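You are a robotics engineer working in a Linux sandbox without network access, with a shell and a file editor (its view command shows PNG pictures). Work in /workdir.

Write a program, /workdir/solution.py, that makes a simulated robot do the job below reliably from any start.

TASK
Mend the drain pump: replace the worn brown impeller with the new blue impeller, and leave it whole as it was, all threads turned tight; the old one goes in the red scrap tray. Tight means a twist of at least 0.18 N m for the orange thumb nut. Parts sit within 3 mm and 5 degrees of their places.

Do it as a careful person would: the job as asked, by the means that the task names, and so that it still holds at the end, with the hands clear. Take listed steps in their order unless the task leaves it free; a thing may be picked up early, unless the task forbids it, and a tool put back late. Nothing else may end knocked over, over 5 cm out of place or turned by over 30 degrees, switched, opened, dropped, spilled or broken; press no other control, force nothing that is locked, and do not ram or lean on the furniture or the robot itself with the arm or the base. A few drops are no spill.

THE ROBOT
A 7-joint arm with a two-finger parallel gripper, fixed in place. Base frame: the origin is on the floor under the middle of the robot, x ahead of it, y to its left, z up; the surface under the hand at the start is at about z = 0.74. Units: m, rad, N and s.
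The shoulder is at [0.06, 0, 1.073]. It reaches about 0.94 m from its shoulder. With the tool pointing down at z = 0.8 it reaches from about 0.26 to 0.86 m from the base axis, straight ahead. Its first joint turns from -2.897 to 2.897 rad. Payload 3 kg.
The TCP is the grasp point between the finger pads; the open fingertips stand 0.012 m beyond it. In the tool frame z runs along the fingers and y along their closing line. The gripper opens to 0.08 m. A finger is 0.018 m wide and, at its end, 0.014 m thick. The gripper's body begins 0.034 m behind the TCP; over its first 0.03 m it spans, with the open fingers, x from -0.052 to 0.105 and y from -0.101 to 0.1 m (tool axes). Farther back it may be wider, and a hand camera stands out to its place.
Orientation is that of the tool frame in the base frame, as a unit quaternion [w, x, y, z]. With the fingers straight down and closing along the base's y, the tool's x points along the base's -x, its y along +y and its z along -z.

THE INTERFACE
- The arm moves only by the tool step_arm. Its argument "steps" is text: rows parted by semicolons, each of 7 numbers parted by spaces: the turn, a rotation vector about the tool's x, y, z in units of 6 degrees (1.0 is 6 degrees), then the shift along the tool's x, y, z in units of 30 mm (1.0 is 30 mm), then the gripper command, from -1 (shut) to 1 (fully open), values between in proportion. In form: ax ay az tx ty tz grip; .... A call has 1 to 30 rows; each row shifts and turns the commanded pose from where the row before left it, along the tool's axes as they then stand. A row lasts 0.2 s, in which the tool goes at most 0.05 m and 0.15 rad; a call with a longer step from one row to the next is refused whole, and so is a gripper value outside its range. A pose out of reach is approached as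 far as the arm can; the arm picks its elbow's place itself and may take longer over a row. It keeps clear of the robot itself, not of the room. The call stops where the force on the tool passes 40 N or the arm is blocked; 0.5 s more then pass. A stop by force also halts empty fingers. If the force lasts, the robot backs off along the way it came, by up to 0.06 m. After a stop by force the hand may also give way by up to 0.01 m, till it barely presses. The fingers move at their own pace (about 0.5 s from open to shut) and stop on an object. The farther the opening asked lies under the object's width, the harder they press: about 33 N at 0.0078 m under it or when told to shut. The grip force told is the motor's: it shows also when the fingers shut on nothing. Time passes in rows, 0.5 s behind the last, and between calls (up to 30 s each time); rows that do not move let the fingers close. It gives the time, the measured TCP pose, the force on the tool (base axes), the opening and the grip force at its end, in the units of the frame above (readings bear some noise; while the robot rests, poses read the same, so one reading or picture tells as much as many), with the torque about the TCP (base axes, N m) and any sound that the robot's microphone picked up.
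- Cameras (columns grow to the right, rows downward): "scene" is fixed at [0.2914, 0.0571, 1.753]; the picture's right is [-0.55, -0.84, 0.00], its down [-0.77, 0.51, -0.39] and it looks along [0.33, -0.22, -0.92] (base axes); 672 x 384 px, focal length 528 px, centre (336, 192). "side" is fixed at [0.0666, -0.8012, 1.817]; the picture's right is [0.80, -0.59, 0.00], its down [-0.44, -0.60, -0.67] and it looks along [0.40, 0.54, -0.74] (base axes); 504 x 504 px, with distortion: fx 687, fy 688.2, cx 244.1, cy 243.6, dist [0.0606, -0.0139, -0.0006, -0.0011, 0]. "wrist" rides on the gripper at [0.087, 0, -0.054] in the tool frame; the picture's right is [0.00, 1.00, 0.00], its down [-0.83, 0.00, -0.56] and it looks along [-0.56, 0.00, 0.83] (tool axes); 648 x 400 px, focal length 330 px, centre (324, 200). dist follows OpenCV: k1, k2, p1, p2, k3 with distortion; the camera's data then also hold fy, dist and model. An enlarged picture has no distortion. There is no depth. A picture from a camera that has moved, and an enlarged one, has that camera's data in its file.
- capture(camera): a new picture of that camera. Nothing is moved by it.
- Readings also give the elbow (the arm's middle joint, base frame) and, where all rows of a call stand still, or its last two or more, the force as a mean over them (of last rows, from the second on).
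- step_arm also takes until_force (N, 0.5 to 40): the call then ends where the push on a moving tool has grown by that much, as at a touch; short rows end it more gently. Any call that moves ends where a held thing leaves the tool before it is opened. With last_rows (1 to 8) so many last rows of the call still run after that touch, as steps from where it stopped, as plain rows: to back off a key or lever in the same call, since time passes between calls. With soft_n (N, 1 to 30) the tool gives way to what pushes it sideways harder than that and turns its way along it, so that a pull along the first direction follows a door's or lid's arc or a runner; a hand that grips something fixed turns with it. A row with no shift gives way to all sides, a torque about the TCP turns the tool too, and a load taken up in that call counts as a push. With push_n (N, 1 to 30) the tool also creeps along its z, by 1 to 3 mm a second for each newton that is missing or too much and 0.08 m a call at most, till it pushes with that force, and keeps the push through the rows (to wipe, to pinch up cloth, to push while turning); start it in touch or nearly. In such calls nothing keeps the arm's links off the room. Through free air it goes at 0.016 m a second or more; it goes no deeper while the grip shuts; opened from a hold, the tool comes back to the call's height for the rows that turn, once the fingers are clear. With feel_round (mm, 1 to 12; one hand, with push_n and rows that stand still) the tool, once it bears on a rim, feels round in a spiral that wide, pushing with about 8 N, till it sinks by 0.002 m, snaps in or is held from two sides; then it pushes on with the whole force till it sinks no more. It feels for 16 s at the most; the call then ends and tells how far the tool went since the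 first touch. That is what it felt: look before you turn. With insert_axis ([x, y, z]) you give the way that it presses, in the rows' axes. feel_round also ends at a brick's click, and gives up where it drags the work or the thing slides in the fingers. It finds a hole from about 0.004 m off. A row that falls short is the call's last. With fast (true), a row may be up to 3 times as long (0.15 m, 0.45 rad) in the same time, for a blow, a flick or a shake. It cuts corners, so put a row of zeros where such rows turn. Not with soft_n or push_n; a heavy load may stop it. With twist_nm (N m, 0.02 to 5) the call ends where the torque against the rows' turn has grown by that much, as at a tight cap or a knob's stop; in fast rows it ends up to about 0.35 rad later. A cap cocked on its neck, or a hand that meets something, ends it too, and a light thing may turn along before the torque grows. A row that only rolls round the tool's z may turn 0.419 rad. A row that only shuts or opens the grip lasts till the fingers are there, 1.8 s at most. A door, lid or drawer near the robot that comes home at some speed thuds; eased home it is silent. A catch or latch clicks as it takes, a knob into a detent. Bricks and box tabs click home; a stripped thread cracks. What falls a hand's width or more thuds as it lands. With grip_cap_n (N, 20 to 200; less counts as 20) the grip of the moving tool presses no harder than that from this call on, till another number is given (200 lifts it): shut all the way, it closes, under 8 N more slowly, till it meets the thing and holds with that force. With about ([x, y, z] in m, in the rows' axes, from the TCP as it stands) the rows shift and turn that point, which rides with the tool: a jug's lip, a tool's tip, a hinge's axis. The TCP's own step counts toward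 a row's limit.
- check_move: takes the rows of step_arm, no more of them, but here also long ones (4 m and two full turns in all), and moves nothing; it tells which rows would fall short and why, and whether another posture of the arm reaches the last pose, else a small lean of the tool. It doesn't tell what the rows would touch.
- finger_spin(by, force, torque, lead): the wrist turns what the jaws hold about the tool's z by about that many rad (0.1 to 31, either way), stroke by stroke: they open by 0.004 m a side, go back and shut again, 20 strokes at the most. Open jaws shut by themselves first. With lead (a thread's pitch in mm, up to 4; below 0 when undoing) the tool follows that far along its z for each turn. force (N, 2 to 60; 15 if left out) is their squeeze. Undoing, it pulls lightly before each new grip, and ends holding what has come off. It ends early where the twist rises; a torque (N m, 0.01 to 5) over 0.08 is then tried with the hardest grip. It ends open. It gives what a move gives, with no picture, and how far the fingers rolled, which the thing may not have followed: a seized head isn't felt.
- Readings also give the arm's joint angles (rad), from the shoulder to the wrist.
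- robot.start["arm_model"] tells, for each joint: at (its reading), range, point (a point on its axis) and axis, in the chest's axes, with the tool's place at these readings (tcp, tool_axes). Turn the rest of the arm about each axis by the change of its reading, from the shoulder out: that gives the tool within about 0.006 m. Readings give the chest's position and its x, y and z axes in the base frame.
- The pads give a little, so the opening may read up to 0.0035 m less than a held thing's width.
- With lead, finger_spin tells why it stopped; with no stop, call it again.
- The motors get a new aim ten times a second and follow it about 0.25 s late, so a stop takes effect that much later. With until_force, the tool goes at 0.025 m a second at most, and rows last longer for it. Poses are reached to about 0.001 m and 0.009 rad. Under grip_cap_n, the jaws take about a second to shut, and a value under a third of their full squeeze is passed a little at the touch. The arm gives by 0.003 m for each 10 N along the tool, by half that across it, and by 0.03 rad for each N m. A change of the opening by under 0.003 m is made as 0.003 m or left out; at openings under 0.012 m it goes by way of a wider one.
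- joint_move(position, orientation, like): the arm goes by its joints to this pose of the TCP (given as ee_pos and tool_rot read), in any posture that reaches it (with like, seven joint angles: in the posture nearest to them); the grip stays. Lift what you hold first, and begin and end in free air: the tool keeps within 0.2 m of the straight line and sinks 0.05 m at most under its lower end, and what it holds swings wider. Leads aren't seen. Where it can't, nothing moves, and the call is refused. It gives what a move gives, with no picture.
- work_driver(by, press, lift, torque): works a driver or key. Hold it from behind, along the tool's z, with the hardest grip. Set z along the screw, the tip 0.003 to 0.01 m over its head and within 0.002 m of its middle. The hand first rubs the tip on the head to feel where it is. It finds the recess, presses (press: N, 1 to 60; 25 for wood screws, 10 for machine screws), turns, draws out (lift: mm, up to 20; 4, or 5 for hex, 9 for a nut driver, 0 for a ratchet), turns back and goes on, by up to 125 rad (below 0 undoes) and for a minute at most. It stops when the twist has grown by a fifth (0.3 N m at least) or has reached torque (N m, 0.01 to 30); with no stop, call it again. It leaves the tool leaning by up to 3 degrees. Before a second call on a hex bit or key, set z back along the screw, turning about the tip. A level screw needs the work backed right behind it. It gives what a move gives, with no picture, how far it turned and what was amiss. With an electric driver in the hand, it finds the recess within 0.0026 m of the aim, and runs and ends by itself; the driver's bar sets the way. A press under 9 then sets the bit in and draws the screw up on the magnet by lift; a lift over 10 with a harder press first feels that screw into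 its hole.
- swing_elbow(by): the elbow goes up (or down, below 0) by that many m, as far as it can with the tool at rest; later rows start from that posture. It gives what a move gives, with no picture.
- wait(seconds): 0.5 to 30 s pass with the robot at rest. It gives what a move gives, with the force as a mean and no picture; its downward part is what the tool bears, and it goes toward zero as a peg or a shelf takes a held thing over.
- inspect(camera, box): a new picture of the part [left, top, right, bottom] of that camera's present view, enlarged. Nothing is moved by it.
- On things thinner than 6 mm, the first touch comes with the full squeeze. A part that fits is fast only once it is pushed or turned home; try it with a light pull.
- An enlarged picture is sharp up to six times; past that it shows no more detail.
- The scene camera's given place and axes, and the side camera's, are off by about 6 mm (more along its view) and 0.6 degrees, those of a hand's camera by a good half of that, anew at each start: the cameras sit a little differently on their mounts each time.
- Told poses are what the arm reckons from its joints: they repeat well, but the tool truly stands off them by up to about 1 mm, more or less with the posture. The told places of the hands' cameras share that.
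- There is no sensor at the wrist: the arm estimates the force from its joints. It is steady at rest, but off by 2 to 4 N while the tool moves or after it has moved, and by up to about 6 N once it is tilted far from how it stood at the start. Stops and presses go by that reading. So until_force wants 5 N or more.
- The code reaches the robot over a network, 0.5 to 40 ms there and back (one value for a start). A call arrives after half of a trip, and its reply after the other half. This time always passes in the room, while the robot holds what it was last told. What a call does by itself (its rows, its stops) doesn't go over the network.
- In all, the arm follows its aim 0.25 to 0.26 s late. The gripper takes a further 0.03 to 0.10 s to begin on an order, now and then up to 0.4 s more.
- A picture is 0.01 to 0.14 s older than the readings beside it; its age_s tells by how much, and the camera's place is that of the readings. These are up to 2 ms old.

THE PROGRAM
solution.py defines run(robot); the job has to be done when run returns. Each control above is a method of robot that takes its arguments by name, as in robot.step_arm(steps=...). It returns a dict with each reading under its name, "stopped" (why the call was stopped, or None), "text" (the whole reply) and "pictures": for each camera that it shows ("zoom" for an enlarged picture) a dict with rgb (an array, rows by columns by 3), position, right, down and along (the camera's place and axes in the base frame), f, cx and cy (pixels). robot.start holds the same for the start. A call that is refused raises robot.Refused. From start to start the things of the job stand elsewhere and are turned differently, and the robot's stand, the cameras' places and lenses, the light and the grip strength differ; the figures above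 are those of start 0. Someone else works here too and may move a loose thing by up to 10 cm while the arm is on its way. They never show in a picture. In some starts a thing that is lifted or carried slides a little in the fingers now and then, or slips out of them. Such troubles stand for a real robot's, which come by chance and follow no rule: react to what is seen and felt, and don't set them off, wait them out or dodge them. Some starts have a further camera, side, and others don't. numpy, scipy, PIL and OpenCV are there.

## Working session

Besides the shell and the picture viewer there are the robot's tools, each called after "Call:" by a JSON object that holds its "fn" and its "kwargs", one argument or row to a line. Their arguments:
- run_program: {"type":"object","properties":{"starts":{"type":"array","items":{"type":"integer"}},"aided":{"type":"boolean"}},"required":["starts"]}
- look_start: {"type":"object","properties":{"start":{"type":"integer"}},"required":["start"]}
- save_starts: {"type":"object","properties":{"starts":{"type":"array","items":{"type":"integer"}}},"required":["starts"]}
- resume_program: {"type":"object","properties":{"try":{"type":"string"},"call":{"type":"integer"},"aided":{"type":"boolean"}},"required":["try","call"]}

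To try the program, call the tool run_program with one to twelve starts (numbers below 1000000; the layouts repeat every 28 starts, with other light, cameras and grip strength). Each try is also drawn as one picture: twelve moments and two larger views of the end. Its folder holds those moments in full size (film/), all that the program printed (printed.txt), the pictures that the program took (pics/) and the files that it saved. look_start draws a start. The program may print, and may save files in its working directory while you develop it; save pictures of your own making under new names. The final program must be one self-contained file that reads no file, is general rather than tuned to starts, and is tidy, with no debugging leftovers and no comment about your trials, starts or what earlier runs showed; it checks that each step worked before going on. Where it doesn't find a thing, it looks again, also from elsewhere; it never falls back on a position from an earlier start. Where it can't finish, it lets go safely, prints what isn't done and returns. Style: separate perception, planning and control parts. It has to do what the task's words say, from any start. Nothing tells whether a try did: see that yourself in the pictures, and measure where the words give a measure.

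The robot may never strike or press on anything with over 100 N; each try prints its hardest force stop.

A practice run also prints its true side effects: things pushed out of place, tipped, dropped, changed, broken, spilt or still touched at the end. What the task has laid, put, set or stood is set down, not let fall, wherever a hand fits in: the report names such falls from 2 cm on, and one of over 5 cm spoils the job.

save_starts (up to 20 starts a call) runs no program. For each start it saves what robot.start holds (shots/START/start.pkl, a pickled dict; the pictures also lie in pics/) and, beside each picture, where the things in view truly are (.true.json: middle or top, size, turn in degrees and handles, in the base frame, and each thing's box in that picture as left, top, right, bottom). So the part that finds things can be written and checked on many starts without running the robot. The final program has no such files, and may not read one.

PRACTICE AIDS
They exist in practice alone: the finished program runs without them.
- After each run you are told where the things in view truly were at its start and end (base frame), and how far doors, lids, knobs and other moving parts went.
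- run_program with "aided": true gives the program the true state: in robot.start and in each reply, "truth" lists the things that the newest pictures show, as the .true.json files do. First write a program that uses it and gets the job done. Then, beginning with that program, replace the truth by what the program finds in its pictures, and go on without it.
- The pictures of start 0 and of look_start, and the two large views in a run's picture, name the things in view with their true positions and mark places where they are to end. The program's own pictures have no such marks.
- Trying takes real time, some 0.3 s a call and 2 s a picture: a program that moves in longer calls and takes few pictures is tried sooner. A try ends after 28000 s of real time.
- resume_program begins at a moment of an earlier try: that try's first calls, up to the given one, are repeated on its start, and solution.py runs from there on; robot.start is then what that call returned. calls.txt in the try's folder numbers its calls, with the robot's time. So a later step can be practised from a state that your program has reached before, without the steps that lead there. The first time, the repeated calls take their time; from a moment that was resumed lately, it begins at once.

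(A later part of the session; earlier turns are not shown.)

```bash
cd /workdir && cat src/c_perception.py
```

```text
# =============================================================================
# Perception
# =============================================================================

# Colours are measured against the table's wood, which takes out the camera's cast: ranges of
# hue (degrees) and saturation in the plane of log(red / green) and log(blue / green), and of
# log brightness.
COLOURS = {
    "wood": ((-180, 180), (0, 0.075), (-1.2, 0.7)),
    "orange": ((-70, -16), (0.33, 3), (-2.8, 0.8)),
    "red": ((-20, 22), (0.38, 3), (-2.4, 0.5)),
    "blue": ((103, 152), (0.45, 3), (-3, 0.3)),
    "grey": ((102, 145), (0.1, 0.38), (-2.3, 0.15)),
    "black": ((-180, 180), (0, 0.35), (-5, -0.95)),
    "brown": ((-75, -25), (0.12, 0.5), (-2.8, -0.15)),
}
USUAL_WOOD = np.array([0.11, -0.21, 4.6])
SEARCH_SPAN = 0.12      # a missing part is sought this far to each side of a point


class Fit(NamedTuple):
    frame: np.ndarray
    edges: float        # share of the model's visible edges that the picture shows
    colour: float       # share of its visible surface that has the right colour

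    @property
    def good(self):
        return self.edges > 0.58 and self.score > 1.0

    @property
    def score(self):
        return self.edges + self.colour


class View:
    """A picture with its camera."""

    def __init__(self, picture, correction=np.eye(4), wood=USUAL_WOOD):
        axes = np.stack([picture["right"], picture["down"], picture["along"]], 1)
        self.told = pose(picture["position"], Rotation.from_matrix(axes).as_matrix())
        self.frame = self.told @ correction
        self.focal = picture["f"]
        self.centre = np.array([picture["cx"], picture["cy"]]) - 0.5
        self.rgb = np.asarray(picture["rgb"], np.float32)
        self.size = np.array(self.rgb.shape[1::-1])
        self.wood = wood
        self.hand, self.gap, self.fingers = None, None, []
        self._masks = {}

    def add_hand(self, hand, gap):
        self.hand, self.gap, self.fingers = hand, gap, moved(finger_solids(gap), hand)

    @property
    def eye(self):
        return origin(self.frame)

    @cached_property
    def tone(self):
        return cv2.GaussianBlur(np.log(self.rgb + 15), (0, 0), 0.8)

    @cached_property
    def hues(self):
        red, green, blue = cv2.split(np.log(cv2.GaussianBlur(self.rgb, (0, 0), 1.0) + 4))
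        return np.dstack([red - green, blue - green, (red + green + blue) / 3])

    def mask(self, colour):
        if colour not in self._masks:
            red, blue, light = cv2.split(self.hues - self.wood)
            measures = np.degrees(np.arctan2(blue, red)), np.hypot(red, blue), light
            self._masks[colour] = np.all([(low <= value) & (value <= high)
                                          for value, (low, high) in zip(measures, COLOURS[colour])], 0)
        return self._masks[colour]

    def project(self, points):
        local = apply(inverse(self.frame), points)
        return local[..., :2] / np.maximum(local[..., 2:], 1e-3) * self.focal + self.centre

    def ground(self, pixel, height):
        sight = self.frame[:3, :3] @ np.r_[(np.asarray(pixel) - self.centre) / self.focal, 1]
        return self.eye + sight * (height - self.eye[2]) / min(sight[2], -0.05)

    def scale(self, point):
        """Pixels to a metre at the point."""
        return self.focal / np.linalg.norm(point - self.eye)

    def inside(self, pixels, margin=3):
        return np.all((pixels > margin) & (pixels < self.size - 1 - margin), -1)

    def sees(self, points, blockers):
        return self.inside(self.project(points)) & ~hidden_by(blockers + self.fingers, points, self.eye)

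    def sample(self, image, pixels):
        index = np.rint(pixels).astype(int)
        return image[np.clip(index[..., 1], 0, self.size[1] - 1), np.clip(index[..., 0], 0, self.size[0] - 1)]

    def sample_shifted(self, image, points, shifts):
        """The image's values at each point (rows) moved by each shift (columns)."""
        lens = np.c_[self.focal * np.eye(3, 2), np.r_[0, 0, 1]]
        lens[2, :2] = self.centre
        into = self.frame[:3, :3] @ lens
        points, shifts = np.float32((points - self.eye) @ into), np.float32(shifts @ into)
        u, v, depth = (points[:, axis, None] + shifts[:, axis] for axis in range(3))
        return cv2.remap(image, u / depth, v / depth, cv2.INTER_NEAREST)


def outline(view, solids, blockers, spacing):
    """Visible edge points of the solids, with the edges' normals in the picture."""
    pieces = [(apply(solid.place, points), along @ solid.place[:3, :3].T) for solid in solids
              for points, along in solid.edges(apply(inverse(solid.place), view.eye), spacing)]
    points, along = (np.concatenate(column) for column in zip(*pieces))
    seen = view.sees(points, solids + blockers)
    points, along = points[seen], along[seen]
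    tangents = unit(view.project(points + 1e-4 * along) - view.project(points))
    return points, tangents[:, ::-1] * [1, -1]


def patches(view, solids, blockers, spacing):
    """Visible surface points of the solids, by colour."""
    for colour in sorted({solid.colour for solid in solids if solid.colour}):
        points = surface_of([solid for solid in solids if solid.colour == colour], spacing)
        yield colour, points[view.sees(points, solids + blockers)]


def colour_hits(view, solids, blockers):
    return np.concatenate([view.sample(view.mask(colour), view.project(points))
                           for colour, points in patches(view, solids, blockers, 3 * MM)])


def match_edges(view, solids, blockers, reach):
    """Seek each edge point across its edge.

    Returns the points, the way each has to move, how far, and how clear the edge is.
    """
    points, normals = outline(view, solids, blockers, 1.5 * MM)
    if len(points) < 20:
        return points[:0], points[:0], np.zeros(0), np.zeros(0)
    pixels = view.project(points)
    span = max(2.0, reach * view.scale(points.mean(0)))
    steps = np.arange(-np.ceil(span) - 1, np.ceil(span) + 1.1, 0.5)
    profiles = 0
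    for aside in (-1.5, 0, 1.5):
        start = pixels + aside * normals[:, ::-1] * [1, -1]
        spots = (start[:, None] + normals[:, None] * steps[:, None]).astype(np.float32)
        profiles += cv2.remap(view.tone, spots, None, cv2.INTER_CUBIC, borderMode=cv2.BORDER_REPLICATE) / 3
    slopes = np.linalg.norm(profiles[:, 2:] - profiles[:, :-2], axis=2)
    before, here, after, steps = slopes[:, :-2], slopes[:, 1:-1], slopes[:, 2:], steps[2:-2]
    peaks = (here >= after) & (here > before)
    best = np.argmax(peaks * np.sqrt(here) * np.exp(-0.85 * (steps / span) ** 2), 1)
    before, here, after = (values[np.arange(len(best)), best] for values in (before, here, after))
    offsets = steps[best] + 0.25 * np.clip((before - after) / (before - 2 * here + after - 1e-9), -2, 2)
    clarity = np.clip((here - 0.012) / 0.06, 0, 1) * peaks.any(1)
    depth = (points - view.eye) @ view.frame[:3, 2]
    ways = np.c_[normals, -np.sum(normals * (pixels - view.centre), 1) / view.focal] @ view.frame[:3, :3].T
    return points, ways, offsets * depth / view.focal, clarity


def robust_step(jacobian, misses, clarity, reach, so_far):
    """One Gauss-Newton step for unknowns that are scaled to a unit prior."""
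    step = np.zeros(len(so_far))
    for width in (0.7, 0.4, 0.3):
        weights = clarity / (1 + ((misses - jacobian @ step) / (width * reach)) ** 2) / MM ** 2
        normal = jacobian.T @ (jacobian * weights[:, None]) + np.eye(len(step))
        step = np.linalg.solve(normal, jacobian.T @ (weights * misses) - so_far)
    return step


def freedom(shift, rotation=(0, 0, 0), axes=np.eye(3)):
    """How far a frame may be off along and about three axes: one twist in each row."""
    return np.kron(np.eye(2), axes.T) * np.r_[shift, rotation][:, None]


def twisted(frame, twist):
    return shifted(turned(frame, twist[3:], origin(frame)), twist[:3])


ON_TABLE = freedom((0.01, 0.01, 0), (0, 0, 0.2))
ANY_HEIGHT = freedom((0.01, 0.01, 0.01), (0, 0, 0.2))
ANY_WAY = freedom((0.01, 0.01, 0.01), (0.3, 0.3, 0.3))
REACHES = np.array([3, 2, 1.4, 1, 0.8, 0.7]) * MM
WIDE_REACHES = np.r_[np.array([6, 5, 4]) * MM, REACHES, REACHES[-1]]


def judge(views, model, frame, blockers):
    solids, found = moved(model, frame), []
    for view in views:
        _, _, misses, clarity = match_edges(view, solids, blockers, REACHES[-1])
        found += list((np.abs(misses) < max(0.55 * MM, 0.9 / view.scale(origin(frame)))) & (clarity > 0.15))
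    hits = np.concatenate([colour_hits(view, solids, blockers) for view in views])
    return Fit(frame, float(np.mean(found)) if found else 0.0, float(hits.mean()) if len(hits) >= 10 else 1.0)


def refine(views, model, frame, free, blockers=(), reaches=REACHES):
    """Move the model within its freedom until its edges lie on those of the pictures."""
    blockers, start, state = list(blockers), frame, np.zeros(len(free))
    for reach in reaches:
        matches = [match_edges(view, moved(model, frame), blockers, reach) for view in views]
        points, ways, misses, clarity = (np.concatenate(column) for column in zip(*matches))
        jacobian = np.c_[ways, np.cross(points - origin(frame), ways)] @ free.T
        state += robust_step(jacobian, misses, clarity, reach, state)
        frame = twisted(start, state @ free)
    return judge(views, model, frame, blockers)


def edge_maps(view, blur, count=12):
    """For each of several directions, how clearly each pixel lies on an edge across that direction."""
    smooth = cv2.GaussianBlur(view.tone, (0, 0), blur)
    dx, dy = (1.25 * blur * cv2.Sobel(smooth, cv2.CV_32F, *order, ksize=1) for order in ((1, 0), (0, 1)))
    straight, slanting = np.sum(dx * dx - dy * dy, -1), np.sum(2 * dx * dy, -1)
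    contrasts = [np.sqrt(np.maximum(straight * np.cos(angle) + slanting * np.sin(angle), 0))
                 for angle in 2 * np.pi * np.arange(count) / count]
    return [np.float32(contrast / (contrast + 0.2)) for contrast in contrasts]


def ratings(view, model, frames, shifts, blockers, blur):
    """How well each frame (rows) at each shift (columns) matches the blurred edges and the colours."""
    maps = edge_maps(view, max(0.8, blur * view.scale(origin(frames[0]))))
    masks = {solid.colour: np.float32(view.mask(solid.colour)) for solid in model if solid.colour}
    scores = np.zeros((len(frames), len(shifts)))
    for score, frame in zip(scores, frames):
        solids = moved(model, frame)
        points, normals = outline(view, solids, blockers, 4 * MM)
        if len(points) < 8:
            continue
        directions = np.rint(np.arctan2(normals[:, 1], normals[:, 0]) / np.pi * len(maps)).astype(int) % len(maps)
        for direction in set(directions):
            score += view.sample_shifted(maps[direction], points[directions == direction], shifts).sum(0)
        score *= 2 / len(points)
        for colour, points in patches(view, solids, blockers, 5 * MM):
            if len(points):
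                score += view.sample_shifted(masks[colour], points, shifts).mean(0) / len(masks)
    return scores


def scan(views, model, frames, shifts, blockers=(), blur=1.2 * MM):
    """The best of the frames, each tried at all the shifts."""
    scores = sum(ratings(view, model, frames, shifts, list(blockers), blur) for view in views)
    frame, shift = np.unravel_index(np.argmax(scores), scores.shape)
    return shifted(frames[frame], shifts[shift])


def level_shifts(span, step=2.5 * MM):
    return lattice(spread(-span, span, step), spread(-span, span, step), [0.0])


def spins(frame, symmetry, step=0.1):
    """The frame turned about its own axis to each angle that looks different."""
    if not symmetry:
        return [frame]
    return [frame @ spin(yaw) for yaw in spread(-np.pi / symmetry, np.pi / symmetry, step)]


def blobs(view, colour, height, least, most):
    """Middles of the patches of a colour whose area, lying at that height, is in a range."""
    mask = cv2.morphologyEx(view.mask(colour).astype(np.uint8), cv2.MORPH_OPEN, np.ones((2, 2), np.uint8))
    _, _, stats, middles = cv2.connectedComponentsWithStats(mask)
    points = []
    for area, middle in zip(stats[1:, cv2.CC_STAT_AREA], middles[1:]):
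        point = view.ground(middle, height)
        depth = (point - view.eye) @ view.frame[:3, 2]
        area *= depth ** 3 / view.focal ** 2 / np.linalg.norm(point - view.eye)
        if least < area < most and depth < 1.5:
            points.append(point)
    return points


def best_of(fits):
    return max(fits, key=lambda fit: fit.score, default=None)


def spot_pump(view, model, nuts):
    """The pump's pose anywhere in a picture, sought from the colour of its nuts, or else of its coil."""
    if nuts:
        colour, anchor = "orange", origin(nuts[0].seat) + 0.012 * UP
    else:
        colour, anchor = "red", np.array([0, -0.045, 0.036])
    fits = []
    for point in blobs(view, colour, TABLE + anchor[2], 1.5e-4, 2.5e-3)[:12]:
        frames = [pose(point) @ spin(yaw) @ pose(-anchor) for yaw in spread(-np.pi, np.pi, 0.1)]
        first = refine([view], model, scan([view], model, frames, level_shifts(5 * MM)), ANY_HEIGHT)
        fits += [refine([view], model, first.frame @ spin(yaw), ANY_HEIGHT) for yaw in np.radians([0, 120, 240])]
        if best_of(fits).edges > 0.8:
            break
    fit = best_of(fit for fit in fits if fit.good and fit.edges > 0.7 and abs(fit.frame[2, 3] - TABLE) < 0.04)
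    if fit is None:
        return None
    middle = origin(fit.frame) + 0.06 * UP
    return pose(at_height(view.ground(view.project(middle), TABLE + 0.06), TABLE), fit.frame[:3, :3])


def track(view, model, frame, span, blockers=(), symmetry=0):
    """A model that lies near a known pose, at the same height and tilt."""
    fit = refine([view], model, frame, ON_TABLE, blockers)
    if fit.edges < 0.8:
        start = scan([view], model, spins(frame, symmetry), level_shifts(span), blockers)
        fit = best_of([fit, refine([view], model, start, ON_TABLE, blockers)])
    return fit


def on_seat(view, part, seat, blockers):
    """A part that is on the axis of its seat, but may stand higher or askew."""
    shifts = lattice([0.0], [0.0], spread(0, 0.01, 2 * MM))
    start = scan([view], part.solids, spins(seat, part.symmetry), shifts, blockers)
    free = freedom((0.0004, 0.0004, 0.003), (0.02, 0.02, 0.1))
    return best_of(refine([view], part.solids, frame, free, blockers) for frame in (seat, start))


def in_fingers(view, model, frame, hand):
    """A held model, which may have slid along the pads or swung between them.

    One picture tells the distance only roughly, so the known place across the fingers is kept
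    unless the model has plainly moved.
    """
    axes = hand[:3, :3]
    fit = refine([view], model, frame, freedom((0.0002, 0.0005, 0.003), (0.015, 0.02, 0.03), axes))
    stayed = fit.good and np.linalg.norm(origin(fit.frame) - origin(frame)) < 1.5 * MM
    if stayed and fit.edges > 0.8:
        return fit
    free = freedom((0.002, 0.0005, 0.003), (0.015, 0.05, 0.03), axes)
    shifts = lattice(spread(-0.008, 0.008, 2 * MM), [0.0], spread(-0.004, 0.012, 2 * MM)) @ axes.T
    frames = [turned(frame, angle * axes[:, 1], origin(hand)) for angle in spread(-0.6, 0.6, 0.15)]
    slid = best_of(refine([view], model, start, free) for start in (fit.frame, scan([view], model, frames, shifts)))
    return fit if stayed and fit.score > slid.score - 0.1 else slid


def attitudes(step=0.35):
    """Rotations that point an axis every way."""
    return [turn(tilt * ray(angle)) for tilt in spread(0, np.pi, step)
            for angle in np.linspace(0, 2 * np.pi, 1 + int(2 * np.pi * np.sin(tilt) / step), endpoint=False)]


def coloured_places(views, part, centre, twins):
    """Places round a centre that have the part's colour in all the views, but for one in which they may be hidden."""
    size = min(part.radius, 0.03)
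    across = spread(-SEARCH_SPAN, SEARCH_SPAN, np.clip(size / 5, 3 * MM, 5 * MM))
    places = at_height(centre, TABLE) + lattice(across, across, spread(0.006, 0.14, across[1] - across[0]))
    shares = []
    for view in views:
        box = int(1.4 * size * view.scale(centre))
        pixels = view.project(places)
        shares.append(view.sample(cv2.blur(np.float32(view.mask(part.colour)), (box, box)), pixels)
                      * view.inside(pixels))
    shares = np.sort(shares, 0)[1]
    for twin in twins:
        shares[np.linalg.norm(places - twin, axis=1) < 1.7 * part.radius] = 0
    best = np.argsort(-shares)[:8000]
    return places[best[shares[best] > max(0.12, 0.35 * shares.max())]]


def judge_singly(views, model, frame, blockers):
    """Like judge, but from afar: each picture may be a pixel or two out, and the worst one does not count."""
    fits = [refine([view], model, frame, freedom((0.001, 0.001, 0), axes=view.frame[:3, :3]), blockers, REACHES[2:])
            for view in views]
    fits = sorted(fits, key=lambda fit: fit.edges)[1:]
    return Fit(frame, np.mean([fit.edges for fit in fits]), np.mean([fit.colour for fit in fits]))


def in_any_pose(views, part, places, blockers):
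    """A part that lies any way up with its middle at one of the places."""
    centre = np.median(places, 0)
    frames = [pose(centre, rotation) @ pose(-part.middle) for rotation in attitudes()]
    scores = sum(ratings(view, part.core, frames, places - centre, [], 2 * MM) for view in views)
    nudges = lattice(*[spread(-0.004, 0.004, 2 * MM)] * 3)
    fits = []
    for index in np.argsort(-scores.max(1))[:10]:
        frame = shifted(frames[index], places[np.argmax(scores[index])] - centre)
        frame = scan(views, part.solids, spins(frame, part.symmetry, 0.15), nudges, blockers, 2 * MM)
        fit = refine(views, part.solids, frame, ANY_WAY, blockers, WIDE_REACHES)
        if apply(fit.frame, surface_of(part.solids, 3 * MM))[:, 2].min() > TABLE - 3 * MM:
            fits.append(fit)
    fit = best_of(fits)
    if fit and not fit.good:
        fit = judge_singly(views, part.solids, fit.frame, blockers)
        return fit if fit.good and fit.edges > 0.72 else None
    return fit


def levelled(frame):
    """The frame set exactly upright on a support if it is nearly so."""
    height = min(TABLE + SUPPORTS, key=lambda height: abs(height - frame[2, 3]))
    if tilt_of(frame) > 0.06 or abs(height - frame[2, 3]) > 2 * MM:
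        return frame
    return pose(at_height(origin(frame), height)) @ spin(bearing(frame[:3, 0]))


def rough_offsets(views, model, frame):
    """The level shift of a model and the shift of the camera on its mount that best explain each view's own fit."""
    shifts = lattice(*[spread(-0.021, 0.021, 3 * MM)] * 3)
    fits = [refine([view], model, scan([view], model, [frame], shifts, blur=2 * MM), ANY_HEIGHT) for view in views]
    effects = np.vstack([np.c_[np.eye(3, 2), -view.frame[:3, :3]] for view in views])
    offsets = np.linalg.lstsq(effects, np.ravel([origin(fit.frame) - origin(frame) for fit in fits]), rcond=None)[0]
    return np.r_[offsets[:2], 0], offsets[2:]


def calibrate(views, model, frame):
    """The error in the hand camera's told place, and the pose of a model, from several views of it."""
    free = freedom((0.01, 0.01, 0.0003), (0, 0, 0.2))
    mount = freedom((0.004, 0.004, 0.005), (0.008, 0.008, 0.008))
    model_shift, camera_shift = rough_offsets(views, model, frame)
    first_frame, first_correction = shifted(frame, model_shift), pose(camera_shift)
    frame, correction, state = first_frame, first_correction, np.zeros(12)
    for reach in WIDE_REACHES[2:]:
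        rows = []
        for view in views:
            view.frame = view.told @ correction
            points, ways, misses, clarity = match_edges(view, moved(model, frame), [], reach)
            axes = view.frame[:3, :3]
            rows.append((np.c_[np.c_[ways, np.cross(points - origin(frame), ways)] @ free.T,
                               -np.c_[ways @ axes, np.cross(points - view.eye, ways) @ axes] @ mount.T],
                         misses, clarity))
        state += robust_step(*(np.concatenate(column) for column in zip(*rows)), reach, state)
        frame, correction = twisted(first_frame, state[:6] @ free), twisted(first_correction, state[6:] @ mount)
    return correction, frame


def wood_colour(view, middle):
    """The colour of the table round a point on it."""
    points = np.array([middle + radius * ray(angle) for radius in (0.12, 0.14, 0.16)
                       for angle in spread(0, 2 * np.pi, 0.05)])
    pixels = view.project(points[view.sees(points, [])])
    return np.median(view.sample(view.hues, pixels), 0)


def bare_table(view):
    """Where the picture shows the table's top. The floor has a like hue, but is darker and beyond an edge."""
    sharp = ndimage.binary_dilation(np.linalg.norm(np.gradient(view.tone.mean(2)), axis=0) > 0.055)
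    labels, count = ndimage.label(view.mask("wood") & ~sharp)
    regions = np.arange(count + 1)
    light = ndimage.mean(view.hues[..., 2], labels, regions) - view.wood[2]
    table = (regions > 0) & (np.bincount(labels.ravel()) > 1500) & (light > -0.45)
    return ndimage.binary_closing(table[labels], iterations=2)


def ground_share(view, place, radius, colour, blockers):
    """How much of what can be seen of a level disc has the colour. Mere slivers tell nothing against it."""
    offsets = level_shifts(radius, 3 * MM)
    points = place + offsets[np.linalg.norm(offsets, axis=1) <= radius]
    seen = view.sees(points, blockers)
    return float(view.sample(view.mask(colour), view.project(points[seen])).mean()) if seen.mean() > 0.25 else 1.0


def scrap_tray(view):
    """The frame of the red tray's floor, with x along its length, if the picture shows all of it."""
    _, labels, stats, middles = cv2.connectedComponentsWithStats(view.mask("red").astype(np.uint8))
    for label in 1 + np.argsort(-stats[1:, cv2.CC_STAT_AREA])[:4]:
        hull = cv2.convexHull(cv2.findNonZero((labels == label).astype(np.uint8)))[:, 0]
        covered = cv2.fillConvexPoly(np.zeros(labels.shape, np.uint8), hull, 1) > 0
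        plan = view.ground(middles[label], TABLE) + level_shifts(0.13, 1.5 * MM)
        for height in (0, TRAY_HEIGHT):
            plan = plan[view.sample(covered, view.project(plan + height * UP))]
        if len(plan) < 100 or not view.inside(hull, 1).all():
            continue
        middle, sides, angle = cv2.minAreaRect(plan[:, :2].astype(np.float32))
        if 0.1 < min(sides) < 0.13 and 0.12 < max(sides) < 0.15:
            yaw = np.radians(angle) + (np.pi / 2 if sides[1] > sides[0] else 0)
            return pose(at_height(middle, TABLE + TRAY_FLOOR)) @ spin(yaw)
    return None


def see_pump(work, view):
    """Bring the pump's pose up to date. The cover and the ring have play, so they only guide the fit."""
    blockers = work.load_solids(view.hand) + work.loose_solids()
    fit = track(view, work.pump_model(), work.pump, 0.01, blockers)
    if fit.edges < 0.58:
        return False
    blockers += moved(work.fitted_solids((COVER, RING, WORN, SPARE)), fit.frame)
    model = PUMP_BODY + work.fitted_solids((NUT,))
    work.pump = refine([view], model, fit.frame, ON_TABLE, blockers, REACHES[2:]).frame
    return True


def see_seated(work, view, item):
    """Whether an item stands straight over its seat; if so, its height is noted."""
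    seat = work.seat(item)
    fit = on_seat(view, item.part, seat, work.surroundings(item))
    if not fit.good or flat_distance(origin(fit.frame), origin(seat)) > 2 * MM or tilt_of(fit.frame) > 0.06:
        return False
    item.fitted, item.height = True, fit.frame[2, 3] - seat[2, 3]
    item.frame = pose(origin(fit.frame)) @ spin(bearing(fit.frame[:3, 0]))
    return True


def see_between_fingers(work, view, item):
    """Place a fitted item more finely from close by, keeping the height that was seen from above."""
    free = freedom((0.001, 0.001, 0.0001), (0, 0, 0.05))
    fit = refine([view], item.part.solids, item.frame, free, work.surroundings(item), REACHES[1:])
    if fit.good:
        item.frame = fit.frame
    return fit.good


def see_loose(work, view, item, span):
    fit = track(view, item.part.solids, item.frame, span, work.surroundings(item), item.part.symmetry)
    if fit.good:
        item.frame = fit.frame
    return fit.good


def see_standing(work, view, item, point):
    """Whether an item stands upright near a point. One picture does not tell whether it is in a tray."""
    start = pose(at_height(point, TABLE + TRAY_FLOOR / 2))
    fit = track(view, item.part.solids, start, 0.015, work.surroundings(item), item.part.symmetry)
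    if fit.good and fit.edges > 0.7:
        item.frame = fit.frame
    return item.frame is not None


def see_on_approach(work, above, close, item):
    """Place a loose item between the fingers. Together with the picture from above, its height shows too."""
    if not see_loose(work, close, item, 0.005):
        return False
    fit = refine([above, close], item.part.solids, item.frame, ANY_HEIGHT, work.surroundings(item), WIDE_REACHES[2:])
    if fit.edges > 0.7:
        item.frame = levelled(fit.frame)
    return see_loose(work, close, item, 0.005)


def see_load(work, view):
    """Bring the held item's place in the fingers up to date."""
    item = work.held
    solids = item.part.solids
    if item.part is RING:
        squash = np.diag([1, min(1, view.gap / item.part.width), 1, 1])
        solids = moved(solids, inverse(item.grip) @ squash @ item.grip)
    fit = in_fingers(view, solids, view.hand @ item.grip, view.hand)
    if fit.good:
        item.grip = inverse(view.hand) @ fit.frame
    return fit.good


def see_anywhere(work, views, item, centre):
    """Find an item near a point in whatever pose, from views from several sides."""
    places = coloured_places(views, item.part, centre, work.twins(item))
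    fit = in_any_pose(views, item.part, places, work.surroundings(item)) if len(places) else None
    if fit:
        item.frame = levelled(fit.frame)
    return bool(fit)


def candidates(work, view, item):
    """Patches of an item's colour and size that are not its twins."""
    part = item.part
    area = np.pi * part.radius ** 2
    return [point for point in blobs(view, part.colour, TABLE + part.middle[2], 0.12 * area, 3 * area)
            if all(flat_distance(view.ground(view.project(point), twin[2]), twin) > 0.012 for twin in work.twins(item))]
```

```bash
cd /workdir && cat src/d_planning.py src/e_control.py
```

```text
# =============================================================================
# Planning
# =============================================================================

SHOULDER = np.array([0.06, 0.0, 1.073])
UPPER_ARM, FOREARM = 0.327, 0.393
CRUISE = TABLE + PUMP_TOP + 0.05    # at this height of the TCP, the hand and its load pass over the pump
LOOKOUT = TABLE + 0.34              # and at this height over all else on the table
MAST = np.array([-0.172, 0.175])    # the upright pole on the robot's stand
MOST_HEADING = 2.0                  # the arm can turn this far without meeting it
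MIDDLE_YAW = np.pi / 4              # hand's yaw against the arm's heading with the last joint at its middle
YAW_ROOM = 2.4
MOST_LEAN = 1.0                     # near the table the hand can lean this far back,
CAMERA_LEAN = 0.5                   # and this far towards its camera


def heading(point):
    return bearing(point - SHOULDER)


def wrist_turn(hand):
    """How far the last joint is from its middle at this pose."""
    return wrap(yaw_of(hand) - heading(origin(hand)) - MIDDLE_YAW)


def wrist_of(hand):
    along, out = hand[:3, 2], ray(heading(origin(hand)))
    return origin(hand) - 0.207 * along - 0.088 * unit(out - (out @ along) * along)


def overreach(hand):
    """By how much the wrist would be too far from the shoulder, or too near if below 0."""
    distance = np.linalg.norm(wrist_of(hand) - SHOULDER)
    return distance - np.clip(distance, 0.235, 0.705)


def wrist_bend(hand):
    """By how much the fingers point lower than the forearm, with the elbow up."""
    out, arm = ray(heading(origin(hand))), wrist_of(hand) - SHOULDER
    length = np.linalg.norm(arm)
    at_wrist = np.arccos(np.clip((FOREARM ** 2 + length ** 2 - UPPER_ARM ** 2) / (2 * FOREARM * length), -1, 1))
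    return np.arctan2(arm[2], arm @ out) - at_wrist - 0.21 - np.arctan2(hand[2, 2], hand[:3, 2] @ out)


def reachable(hand):
    return not overreach(hand) and abs(wrist_turn(hand)) < YAW_ROOM and wrist_bend(hand) > -0.3


def within_reach(hand):
    for _ in range(4):
        hand = shifted(hand, -overreach(hand) * ray(heading(origin(hand))))
    return hand


def in_front(point):
    """Whether the hand can go over a point and stay clear of the robot's own stand."""
    return 0.24 < flat_distance(point, SHOULDER) < 0.95 and abs(heading(point)) < MOST_HEADING


def behind_mast(elbow, wrist):
    """Whether the forearm, which bulges to its left, passes on the far side of the mast."""
    forearm = at_height(wrist - elbow, 0)
    along, left, _ = apply(spin(-bearing(forearm)), at_height(MAST - elbow[:2], 0))
    return 0 < along < np.linalg.norm(forearm) and left < 0.08


def way_round_mast():
    """Poses that take the hand out round the mast, and back to the front over the shoulder."""
    for angle, radius, height in ((2.25, 0.53, 1.12), (2.55, 0.55, 1.15), (2.85, 0.52, 1.2), (3.15, 0.45, 1.25),
                                  (3.25, 0.14, 1.38), (2.5, 0.12, 1.38), (1.6, 0.14, 1.38), (1.3, 0.3, 1.3),
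                                  (1.3, 0.42, 1.12)):
        yield hand_pose(at_height(SHOULDER + radius * ray(angle), height), angle)


def upright_posture(hand):
    """Rough joint angles for a pose, with the elbow up and over the arm's line, but for the last joint's."""
    return [heading(origin(hand)), -0.3, 0.0, 2.3, 0.0, 1.05]


def raised_to(hand, height):
    return pose(at_height(origin(hand), height), hand[:3, :3])


def facing(point, turn_by=0.0, height=LOOKOUT):
    """A pose from which the hand camera has the point in the clear upper part of its picture."""
    yaw = heading(point) + turn_by
    back = 0.42 * (height + 0.054 - point[2]) - 0.087
    return within_reach(hand_pose(at_height(point - back * ray(yaw), height), yaw))


def views_round(point):
    """Poses from which the point is seen from four sides."""
    return [facing(point, turn_by) for turn_by in (-1.4, 0, 1.5, 3.0)]


def lookouts(point):
    """Poses from which to search round a point: from several sides, then farther afield."""
    radius = np.clip(flat_distance(point, SHOULDER), 0.42, 0.7)
    for aside, turns in ((0, (0, -1.4, 1.5, 3.0)), (0.45, (0, 1.5)), (-0.45, (0, -1.4)), (-0.9, (0,)), (0.9, (0,))):
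        angle = np.clip(heading(point) + aside, 0.2 - MOST_HEADING, MOST_HEADING - 0.2)
        for turn_by in turns:
            yield facing(at_height(SHOULDER + radius * ray(angle), TABLE), turn_by)


def calibration_poses(pump):
    """Views of the pump from all sides, heights and both halves of the picture."""
    middle = origin(pump)
    for turn_by, aside, rise in ((-1.3, 0, 0), (0, 0.07, 0.01), (0, -0.07, 0.01), (1.1, 0, 0.07), (2.5, 0, 0)):
        yaw = heading(middle) + turn_by
        yield within_reach(hand_pose(at_height(middle + aside * ray(yaw + np.pi / 2), CRUISE + rise), yaw))


def yaw_between_studs(pump):
    """The handiest yaw at which the camera looks, and the fingers go down, between two studs."""
    return min(bearing(pump[:3, 0]) + STUD_ANGLES, key=lambda yaw: abs(wrap(yaw - heading(origin(pump)) - 0.3)))


def yaw_facing_in(pump, stud):
    """The yaw at which the camera sees a stud with the pump behind it, or the nearest that the wrist allows."""
    natural = heading(stud) + MIDDLE_YAW
    return natural + np.clip(wrap(bearing(origin(pump) - stud) - natural), -YAW_ROOM + 0.2, YAW_ROOM - 0.2)


def yaw_for_turning(pump, stud):
    """The yaw at the middle of a stroke on a nut, at which both fingers are farthest from the cover's pipe."""
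    natural = heading(stud) + MIDDLE_YAW
    return natural + wrap(bearing(origin(pump) - stud) - natural, np.pi)


def sits_well(item):
    """Whether a held item is straight and deep enough in the fingers to be fitted."""
    point, axis = apply(item.grip, item.part.grip * UP), item.grip[:3, 2]
    return np.hypot(*axis[:2]) < 0.05 and abs(point[0]) < 0.003 and -0.003 < point[2] < 0.005


def hand_over_seat(seat, item, yaw, height):
    """The pose at which a held item is over its seat, with its foot at a height above the table.

    The cover is turned as it was, or by a third of a turn from that if the wrist does not allow it.
    """
    hand = hand_pose(origin(seat), yaw)
    if item.part is COVER:
        yaw += bearing(seat[:3, 0]) - bearing((hand @ item.grip)[:3, 0])
        hands = [hand_pose(origin(seat), yaw + third) for third in np.radians([0, 120, 240])]
        hand = next(hand for hand in hands if abs(wrist_turn(hand)) < YAW_ROOM)
    return shifted(hand, at_height(origin(seat), TABLE + height) - origin(hand @ item.grip))


def pitched(angle):
    """A turn about the closing line of a hand that has no yaw."""
    return pose(rotation=turn(angle * Y))


def holds_on(part):
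    """Where the fingers can close on a part, the best first: (width, depth of the grip, frames closed on along y)."""
    yaws = [spin(yaw) for yaw in np.radians(np.arange(0, 360, 10))]
    yield part.width, part.grip - part.waist, [pose(part.waist * UP) @ yaw for yaw in yaws]
    if part is COVER:
        ears = [spin(angle) @ pose((STUD_CIRCLE, 0, 2.5 * MM)) for angle in STUD_ANGLES]
        yield EAR_WIDTH, 0.0, [ear @ spin(yaw) for ear in ears for yaw in (0, np.pi)]
    if part in (WORN, SPARE):
        yield 2 * part.radius, 0.0, [pose(3 * MM * UP) @ yaw for yaw in yaws]


def grips_of(item, width, depth, holds):
    """Ways to take a loose part across its axis, as (cost, pose).

    Along the axis is best, and next best a grip from which the part can be set down upright.
    """
    ways = []
    for hold in holds:
        for pitch in np.radians(np.arange(-180, 180, 6)):
            frame = item.frame @ hold @ pitched(pitch)
            if tilt_of(frame) > MOST_LEAN:
                continue
            askew = max(pitch - MOST_LEAN, -pitch - CAMERA_LEAN, 0)
            cost = 100 * (pitch != 0) + 100 * abs(pitch) + 500 * askew + 40 * tilt_of(frame)
            if item.part is COVER and item.grip is not None:
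                cost += 30 * abs(wrap(bearing(hold[:3, 0]) - yaw_of(inverse(item.grip))))
            ways += [(cost + 10 * shallow / MM, frame @ hand_pose((depth + shallow) * UP, 0))
                     for shallow in (0, 3.5 * MM, 7 * MM)
                     if (depth + shallow - FINGERTIP) * abs(np.sin(pitch)) < 0.1 * width]
    return ways


def settings_of(item, place):
    """Ways to put a held part on a level place, as (cost, pose).

    Upright is best. A part that is being turned over may be let go just above the place.
    """
    ways, shape = [], surface_of(item.part.solids, 3 * MM)
    for pitch in spread(-MOST_LEAN, MOST_LEAN, 0.05):
        hand = pitched(pitch) @ hand_pose((0, 0, 0), 0)
        frame = hand @ item.grip
        hand = shifted(hand, -at_height(apply(frame, item.part.middle), apply(frame, shape)[:, 2].min()))
        cost = 400 * max(tilt_of(frame) - 0.05, 0) + 20 * abs(pitch)
        ways += [(cost + 15 * gap / MM, pose(place + gap * UP) @ spin(yaw) @ hand)
                 for gap in (0, 4 * MM, 8 * MM) for yaw in np.radians(np.arange(0, 360, 10))]
    return ways


def places_in_tray(tray):
    """The tray's middle, and before it places nearer the robot if the tray is far off."""
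    room = TRAY_INSIDE / 2 - 0.04
    places = apply(tray, lattice(spread(-room[0], room[0], 0.004), spread(-room[1], room[1], 0.004), [0.0]))
    beyond = np.maximum(np.linalg.norm((places - SHOULDER)[:, :2], axis=1) - 0.76, 0)
    nearest = places[np.argmin(3 * beyond + np.linalg.norm(places - origin(tray), axis=1))]
    return list(np.linspace(nearest, origin(tray), 3))


class Bench:
    """A map of the table round the pump, for choosing places and keeping the hand clear."""

    CELL, HALF = 2.5 * MM, 0.7

    def __init__(self, middle):
        axis = np.arange(-self.HALF, self.HALF, self.CELL)
        self.shape = (len(axis), len(axis))
        self.points = lattice(middle[0] + axis, middle[1] + axis, [TABLE])
        self.bare = np.zeros(len(self.points), bool)
        self.chosen, self.shunned = [], []

    def add(self, view):
        pixels = view.project(self.points)
        self.bare |= view.inside(pixels) & view.sample(bare_table(view), pixels)

    def strike_out(self, place, radius):
        self.bare &= np.linalg.norm((self.points - place)[:, :2], axis=1) > radius

    def _cells(self, points):
        index = np.rint((points[:, :2] - self.points[0, :2]) / self.CELL).astype(int)
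        return np.ravel_multi_index(index.T, self.shape, mode="clip")

    def _heights(self, solids, margin):
        heights = np.full(len(self.points), TABLE)
        if solids:
            points = surface_of(solids, 1.7 * MM)
            np.maximum.at(heights, self._cells(points), points[:, 2])
        return ndimage.maximum_filter(heights.reshape(self.shape), 2 * round(margin / self.CELL) + 1).ravel()

    def clearest(self, ways, opening, obstacles, between=()):
        """The cheapest way that keeps the hand clear of things known and unknown; None if all would hit.

        The solids that go between the fingers need no margin, and are approached along the fingers.
        """
        close, wide = self._heights(obstacles, 2.5 * MM), self._heights(obstacles, 20 * MM)
        body = PALM + finger_solids(opening)
        shape = np.r_[surface_of(PALM, 6 * MM), surface_of(finger_solids(opening), 4 * MM), surface_of(NECK, 0.012)]
        wrist = 0.07 * np.array([rotation @ UP for rotation in attitudes(0.25)])
        taken = surface_of(between, 2 * MM) if between else np.zeros((0, 3))
        best, best_cost = None, np.inf
        for cost, hand in sorted(ways, key=lambda way: way[0]):
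            if cost > best_cost:
                break
            if not reachable(hand):
                continue
            points = np.r_[apply(hand, shape), wrist_of(hand) + wrist]
            cells, height = self._cells(points), points[:, 2]
            if np.any(height < close[cells] + 2 * MM) or hidden_by(body, apply(inverse(hand), taken), 100 * UP).any():
                continue
            far = np.linalg.norm((points - origin(hand))[:, :2], axis=1) > 0.08
            cost += 0.15 * np.sum(far & ~self.bare[cells] & (close[cells] == TABLE))
            cost += min(0.5 * np.sum(height < wide[cells] + 2 * MM), 60) + 8 * abs(wrist_turn(hand) + 0.4)
            cost += 150 * sum(gap_between(hand, bad) < 0.012 for bad in self.shunned)
            if cost < best_cost:
                best, best_cost = hand, cost
        self.chosen = [] if best is None else [best]
        return best

    def shun_last_choice(self):
        self.shunned, self.chosen = self.shunned + self.chosen, []

    def parking(self, part, pump, others):
        """A bare place near the pump with room for the hand, or None."""
        def distance(point):
            return np.linalg.norm((self.points - point)[:, :2], axis=1)

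        room = ndimage.distance_transform_edt(self.bare.reshape(self.shape)).ravel() * self.CELL - part.radius
        from_pump, from_arm = distance(origin(pump)), distance(SHOULDER)
        usable = (room > 0.03) & (from_pump > 0.18) & (from_arm > 0.33) & (from_arm < 0.72)
        usable &= np.arctan2(*(self.points - SHOULDER).T[1::-1]) < MOST_HEADING - 0.35
        for other in others:
            usable &= distance(origin(other.frame)) > part.radius + other.part.radius + 0.045
        cost = from_pump + 2 * np.maximum(0.07 - room, 0) + 0.3 * np.abs(from_arm - 0.48)
        return self.points[usable][np.argmin(cost[usable])] if usable.any() else None


# =============================================================================
# Control
# =============================================================================

FULL_OPENING = 0.08
STROKE = 2.1        # how far the wrist rolls with one grip on a nut
ROLL_STEP = 0.41


class Setback(Exception):
    """A step did not work."""


class OutOfReach(Setback):
    """The hand did not get to a pose, though nothing was in its way."""


class Arm:
    """Moves of the hand. A move that cannot be made, or loses the load, raises a Setback."""

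    def __init__(self, robot):
        self.robot, self.reading = robot, robot.start
        self.asked, self.loaded = FULL_OPENING, False
        model = robot.start["arm_model"]
        self.middle_roll = float(np.mean(model["range"][6]))
        self.detour = list(way_round_mast()) if behind_mast(*np.array(model["point"])[3:5]) else []

    # ---- readings ------------------------------------------------------------

    def call(self, control, if_refused=Setback, **arguments):
        try:
            reply = control(**arguments)
        except self.robot.Refused as refusal:
            raise if_refused(f"the robot refused a call: {refusal}") from refusal
        self.reading = {**self.reading, **reply}
        return reply

    @property
    def pose(self):
        w, x, y, z = self.reading["tool_rot"]
        return pose(self.reading["ee_pos"], Rotation.from_quat([x, y, z, w]).as_matrix())

    @property
    def height(self):
        return self.reading["ee_pos"][2]

    @property
    def gap(self):
        return self.reading["finger_gap"]

    @property
    def holding(self):
        return self.gap > 0.004 and self.reading["grip_force"] > 1

    def confirm_hold(self):
        """Whether the fingers hold something. On a soft part their force may fail for a moment."""
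        if not self.holding:
            self.call(self.robot.wait, seconds=0.5)
        return self.holding

    # ---- rows ----------------------------------------------------------------

    def row(self, rotvec=(0, 0, 0), shift=(0, 0, 0)):
        return np.r_[np.divide(rotvec, np.radians(6)), np.divide(shift, 0.03), 2 * self.asked / FULL_OPENING - 1]

    def jaw_row(self, opening):
        self.asked = min(opening, FULL_OPENING)
        return self.row()

    def roll_rows(self, angle, advance=0.0, step=ROLL_STEP):
        """A roll, clockwise from above, and an advance along the fingers."""
        count = max(1, int(np.ceil(abs(angle) / step)))
        return [self.row(angle / count * UP, advance / count * UP)] * count

    def path_rows(self, start, target, step):
        """A straight way between two poses, rolling the way round that keeps the last joint in its range."""
        yaw, lean, shift = yaw_of(start), lean_of(start), origin(target) - origin(start)
        roll = self.reading["joint angles"][6] - self.middle_roll
        roll += wrap(heading(origin(target)) - heading(origin(start)))
        swing = roll + wrap(yaw_of(target) - yaw - roll)
        tip = lean_of(target) - lean
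        count = max(1, int(np.ceil(max(np.linalg.norm(shift) / step, (abs(swing) + np.linalg.norm(tip)) / 0.14))))
        way = [hand_pose(origin(start) + share * shift, yaw + share * swing, lean + share * tip)
               for share in np.linspace(0, 1, count + 1)]
        steps = [inverse(before) @ after for before, after in zip(way, way[1:])]
        return [self.row(rotvec_of(step[:3, :3]), origin(step)) for step in steps]

    def step(self, rows, **options):
        """Run the rows of one call; returns why it was stopped, if it was."""
        steps = "; ".join(" ".join(f"{value:.4f}" for value in row) for row in rows)
        reason = self.call(self.robot.step_arm, steps=steps, **options)["stopped"]
        if self.loaded and not self.confirm_hold():
            raise Setback("the load slipped out of the fingers")
        return reason

    def send(self, rows, **options):
        """Run rows; returns whether the force or twist that the options name ended them."""
        for first in range(0, len(rows), 30):
            reason = self.step(rows[first:first + 30], **options)
            if reason:
                met = "as much as was asked" in reason or "torque grew" in reason
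                if not met and "left the tool" not in reason:
                    raise Setback("the hand was blocked")
                return met
        return False

    # ---- moves ---------------------------------------------------------------

    def move(self, target, step=0.04, **options):
        """Go straight to a pose; returns whether a touch ended the move."""
        for _ in range(5):
            if self.send(self.path_rows(self.pose, target, step), **options):
                return True
            if gap_between(self.pose, target) < 0.005:
                return False
        raise OutOfReach("the hand does not get to its place")

    def settle(self, target):
        """Get exactly to a pose. The joints stick on tiny steps, so each correction comes with a short lift."""
        if gap_between(self.pose, target) > 0.003:
            self.move(target, step=0.015)
        for _ in range(4):
            error = origin(target) - origin(self.pose)
            if np.hypot(*error[:2]) < 0.3 * MM and gap_between(self.pose, target) < 0.7 * MM:
                return
            above = shifted(target, 2 * MM * UP)
            self.send(self.path_rows(self.pose, above, 0.01) + [self.row()] + self.path_rows(above, target, 0.01))

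    def rise(self, height=CRUISE):
        if self.height < height - 0.003:
            self.move(within_reach(raised_to(self.pose, height)), step=0.03)

    def lift_elbow(self):
        """Rolls of the wrist make the elbow drift sideways; bring it back over the arm's line."""
        aside = np.cross(ray(heading(origin(self.pose))), np.subtract(self.reading["elbow"], SHOULDER))[2]
        if abs(aside) > 0.08:
            self.call(self.robot.swing_elbow, by=0.3)

    def come_to_front(self):
        """An arm that starts hooked round the mast has to go the long way to the table."""
        while self.detour:
            self.move(self.detour[0])
            self.detour.pop(0)

    def unfold(self, hand):
        """Go by the joints to a pose high over another, in the arm's usual posture."""
        with suppress(OutOfReach):
            self.rise(LOOKOUT)
        hand = within_reach(raised_to(hand, LOOKOUT))
        x, y, z, w = Rotation.from_matrix(hand[:3, :3]).as_quat()
        like = upright_posture(hand) + [self.middle_roll - wrist_turn(hand)]
        self.call(self.robot.joint_move, OutOfReach, position=list(origin(hand)), orientation=[w, x, y, z], like=like)

    def travel(self, target):
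        """Go up, across and down to a pose at or above the cruising height."""
        try:
            self.rise(target[2, 3])
            self.lift_elbow()
            if self.height > target[2, 3] + 0.01:
                self.move(within_reach(raised_to(target, self.height)))
            self.move(target)
        except OutOfReach:
            self.unfold(target)
            self.move(target)
        self.move(target)

    def hover(self, hand):
        """Go to the cruising height over a pose, and higher if the hand leans before or after."""
        lean = max(lean_angle(hand), lean_angle(self.pose))
        self.travel(within_reach(raised_to(hand, CRUISE + np.clip(0.15 * (lean - 0.05), 0, 0.06))))

    def lower(self, hand, force, slack=0.0):
        """Go gently down to a pose, or past it by the slack; returns how far above it the hand stopped.

        The force reading is rough, so an early touch counts only if it comes twice at the same height.
        """
        goal = shifted(hand, -slack * UP)
        for _ in range(6):
            if not self.move(goal, step=0.004 if force > 6 else 0.0015, until_force=force):
                break
            first = self.height
            if first < hand[2, 3] + 1.5 * MM:
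                break
            self.move(shifted(self.pose, 0.003 * UP))
            if not self.move(goal, step=0.0015, until_force=force) or self.height > first - MM:
                break
        return self.height - hand[2, 3]

    def feel_for_hole(self):
        """Press lightly on a rim and feel round until the load sinks."""
        self.step([self.row()] * 2, push_n=8, feel_round=3)

    # ---- fingers -------------------------------------------------------------

    def open(self, opening):
        """Let go. Fingers that meet a wall as they open are eased off it, or they would lift it."""
        self.loaded = False
        self.send([self.jaw_row(opening)])
        if 0.012 < self.gap < self.asked - 0.003:
            self.send([self.jaw_row(self.gap - 0.0032)])

    def opening_round(self, part):
        """The opening that frees a held part."""
        return max(part.opening, self.gap + 0.007)

    def grasp(self, part):
        opening = self.asked
        self.send([self.jaw_row(part.squeeze)], grip_cap_n=200)
        if not self.confirm_hold() or not part.width - part.give - 0.004 < self.gap < opening - 0.004:
            self.open(max(opening, self.opening_round(part)))
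            raise Setback(f"the fingers did not close on the {part.name}")
        self.loaded = True

    def roll_back(self, yaw):
        """Rows that let go of a nut and roll the open fingers round it to a yaw."""
        return [self.jaw_row(NUT.opening)] + self.roll_rows(wrap(yaw_of(self.pose) - yaw))

    def regrip(self, yaw, squeeze, cap=200):
        """Take a new grip on a nut at another yaw."""
        self.send(self.roll_back(yaw) + [self.row(), self.jaw_row(squeeze)], grip_cap_n=cap)
        if abs(self.gap - NUT.width) > 0.004:
            raise Setback("the fingers did not close on the nut")

    def twist_after(self, angle):
        """Roll a little, and read the torque against the roll once the hand is at rest."""
        self.send(self.roll_rows(angle))
        return self.reading["moment"][2]


class Eyes:
    """The hand camera. Its place is reckoned from the hand's, so that both are in exactly the same frame."""

    def __init__(self, robot, arm):
        self.robot, self.arm = robot, arm
        self.whole = View(robot.start["pictures"]["wrist"])
        self.mount = inverse(arm.pose) @ self.whole.told
        self.correction, self.wood = np.eye(4), USUAL_WOOD

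    def box_round(self, point, radius):
        self.whole.frame = self.arm.pose @ self.mount @ self.correction
        pixel, half = self.whole.project(point), radius * self.whole.scale(point)
        low, high = np.maximum(pixel - half, 0), np.minimum(pixel + half, self.whole.size)
        return [int(value) for value in (*low, *high)] if np.all(high - low > 30) else None

    def look(self, point=None, radius=None):
        """A new picture: the whole view, or an enlarged one round a point."""
        box = None if point is None else self.box_round(point, radius)
        if box:
            picture = self.arm.call(self.robot.inspect, camera="wrist", box=box)["pictures"]["zoom"]
        else:
            picture = self.arm.call(self.robot.capture, camera="wrist")["pictures"]["wrist"]
        hand = self.arm.pose
        view = View({**picture, "position": origin(hand @ self.mount)}, self.correction, self.wood)
        view.add_hand(hand, self.arm.gap)
        return view
```

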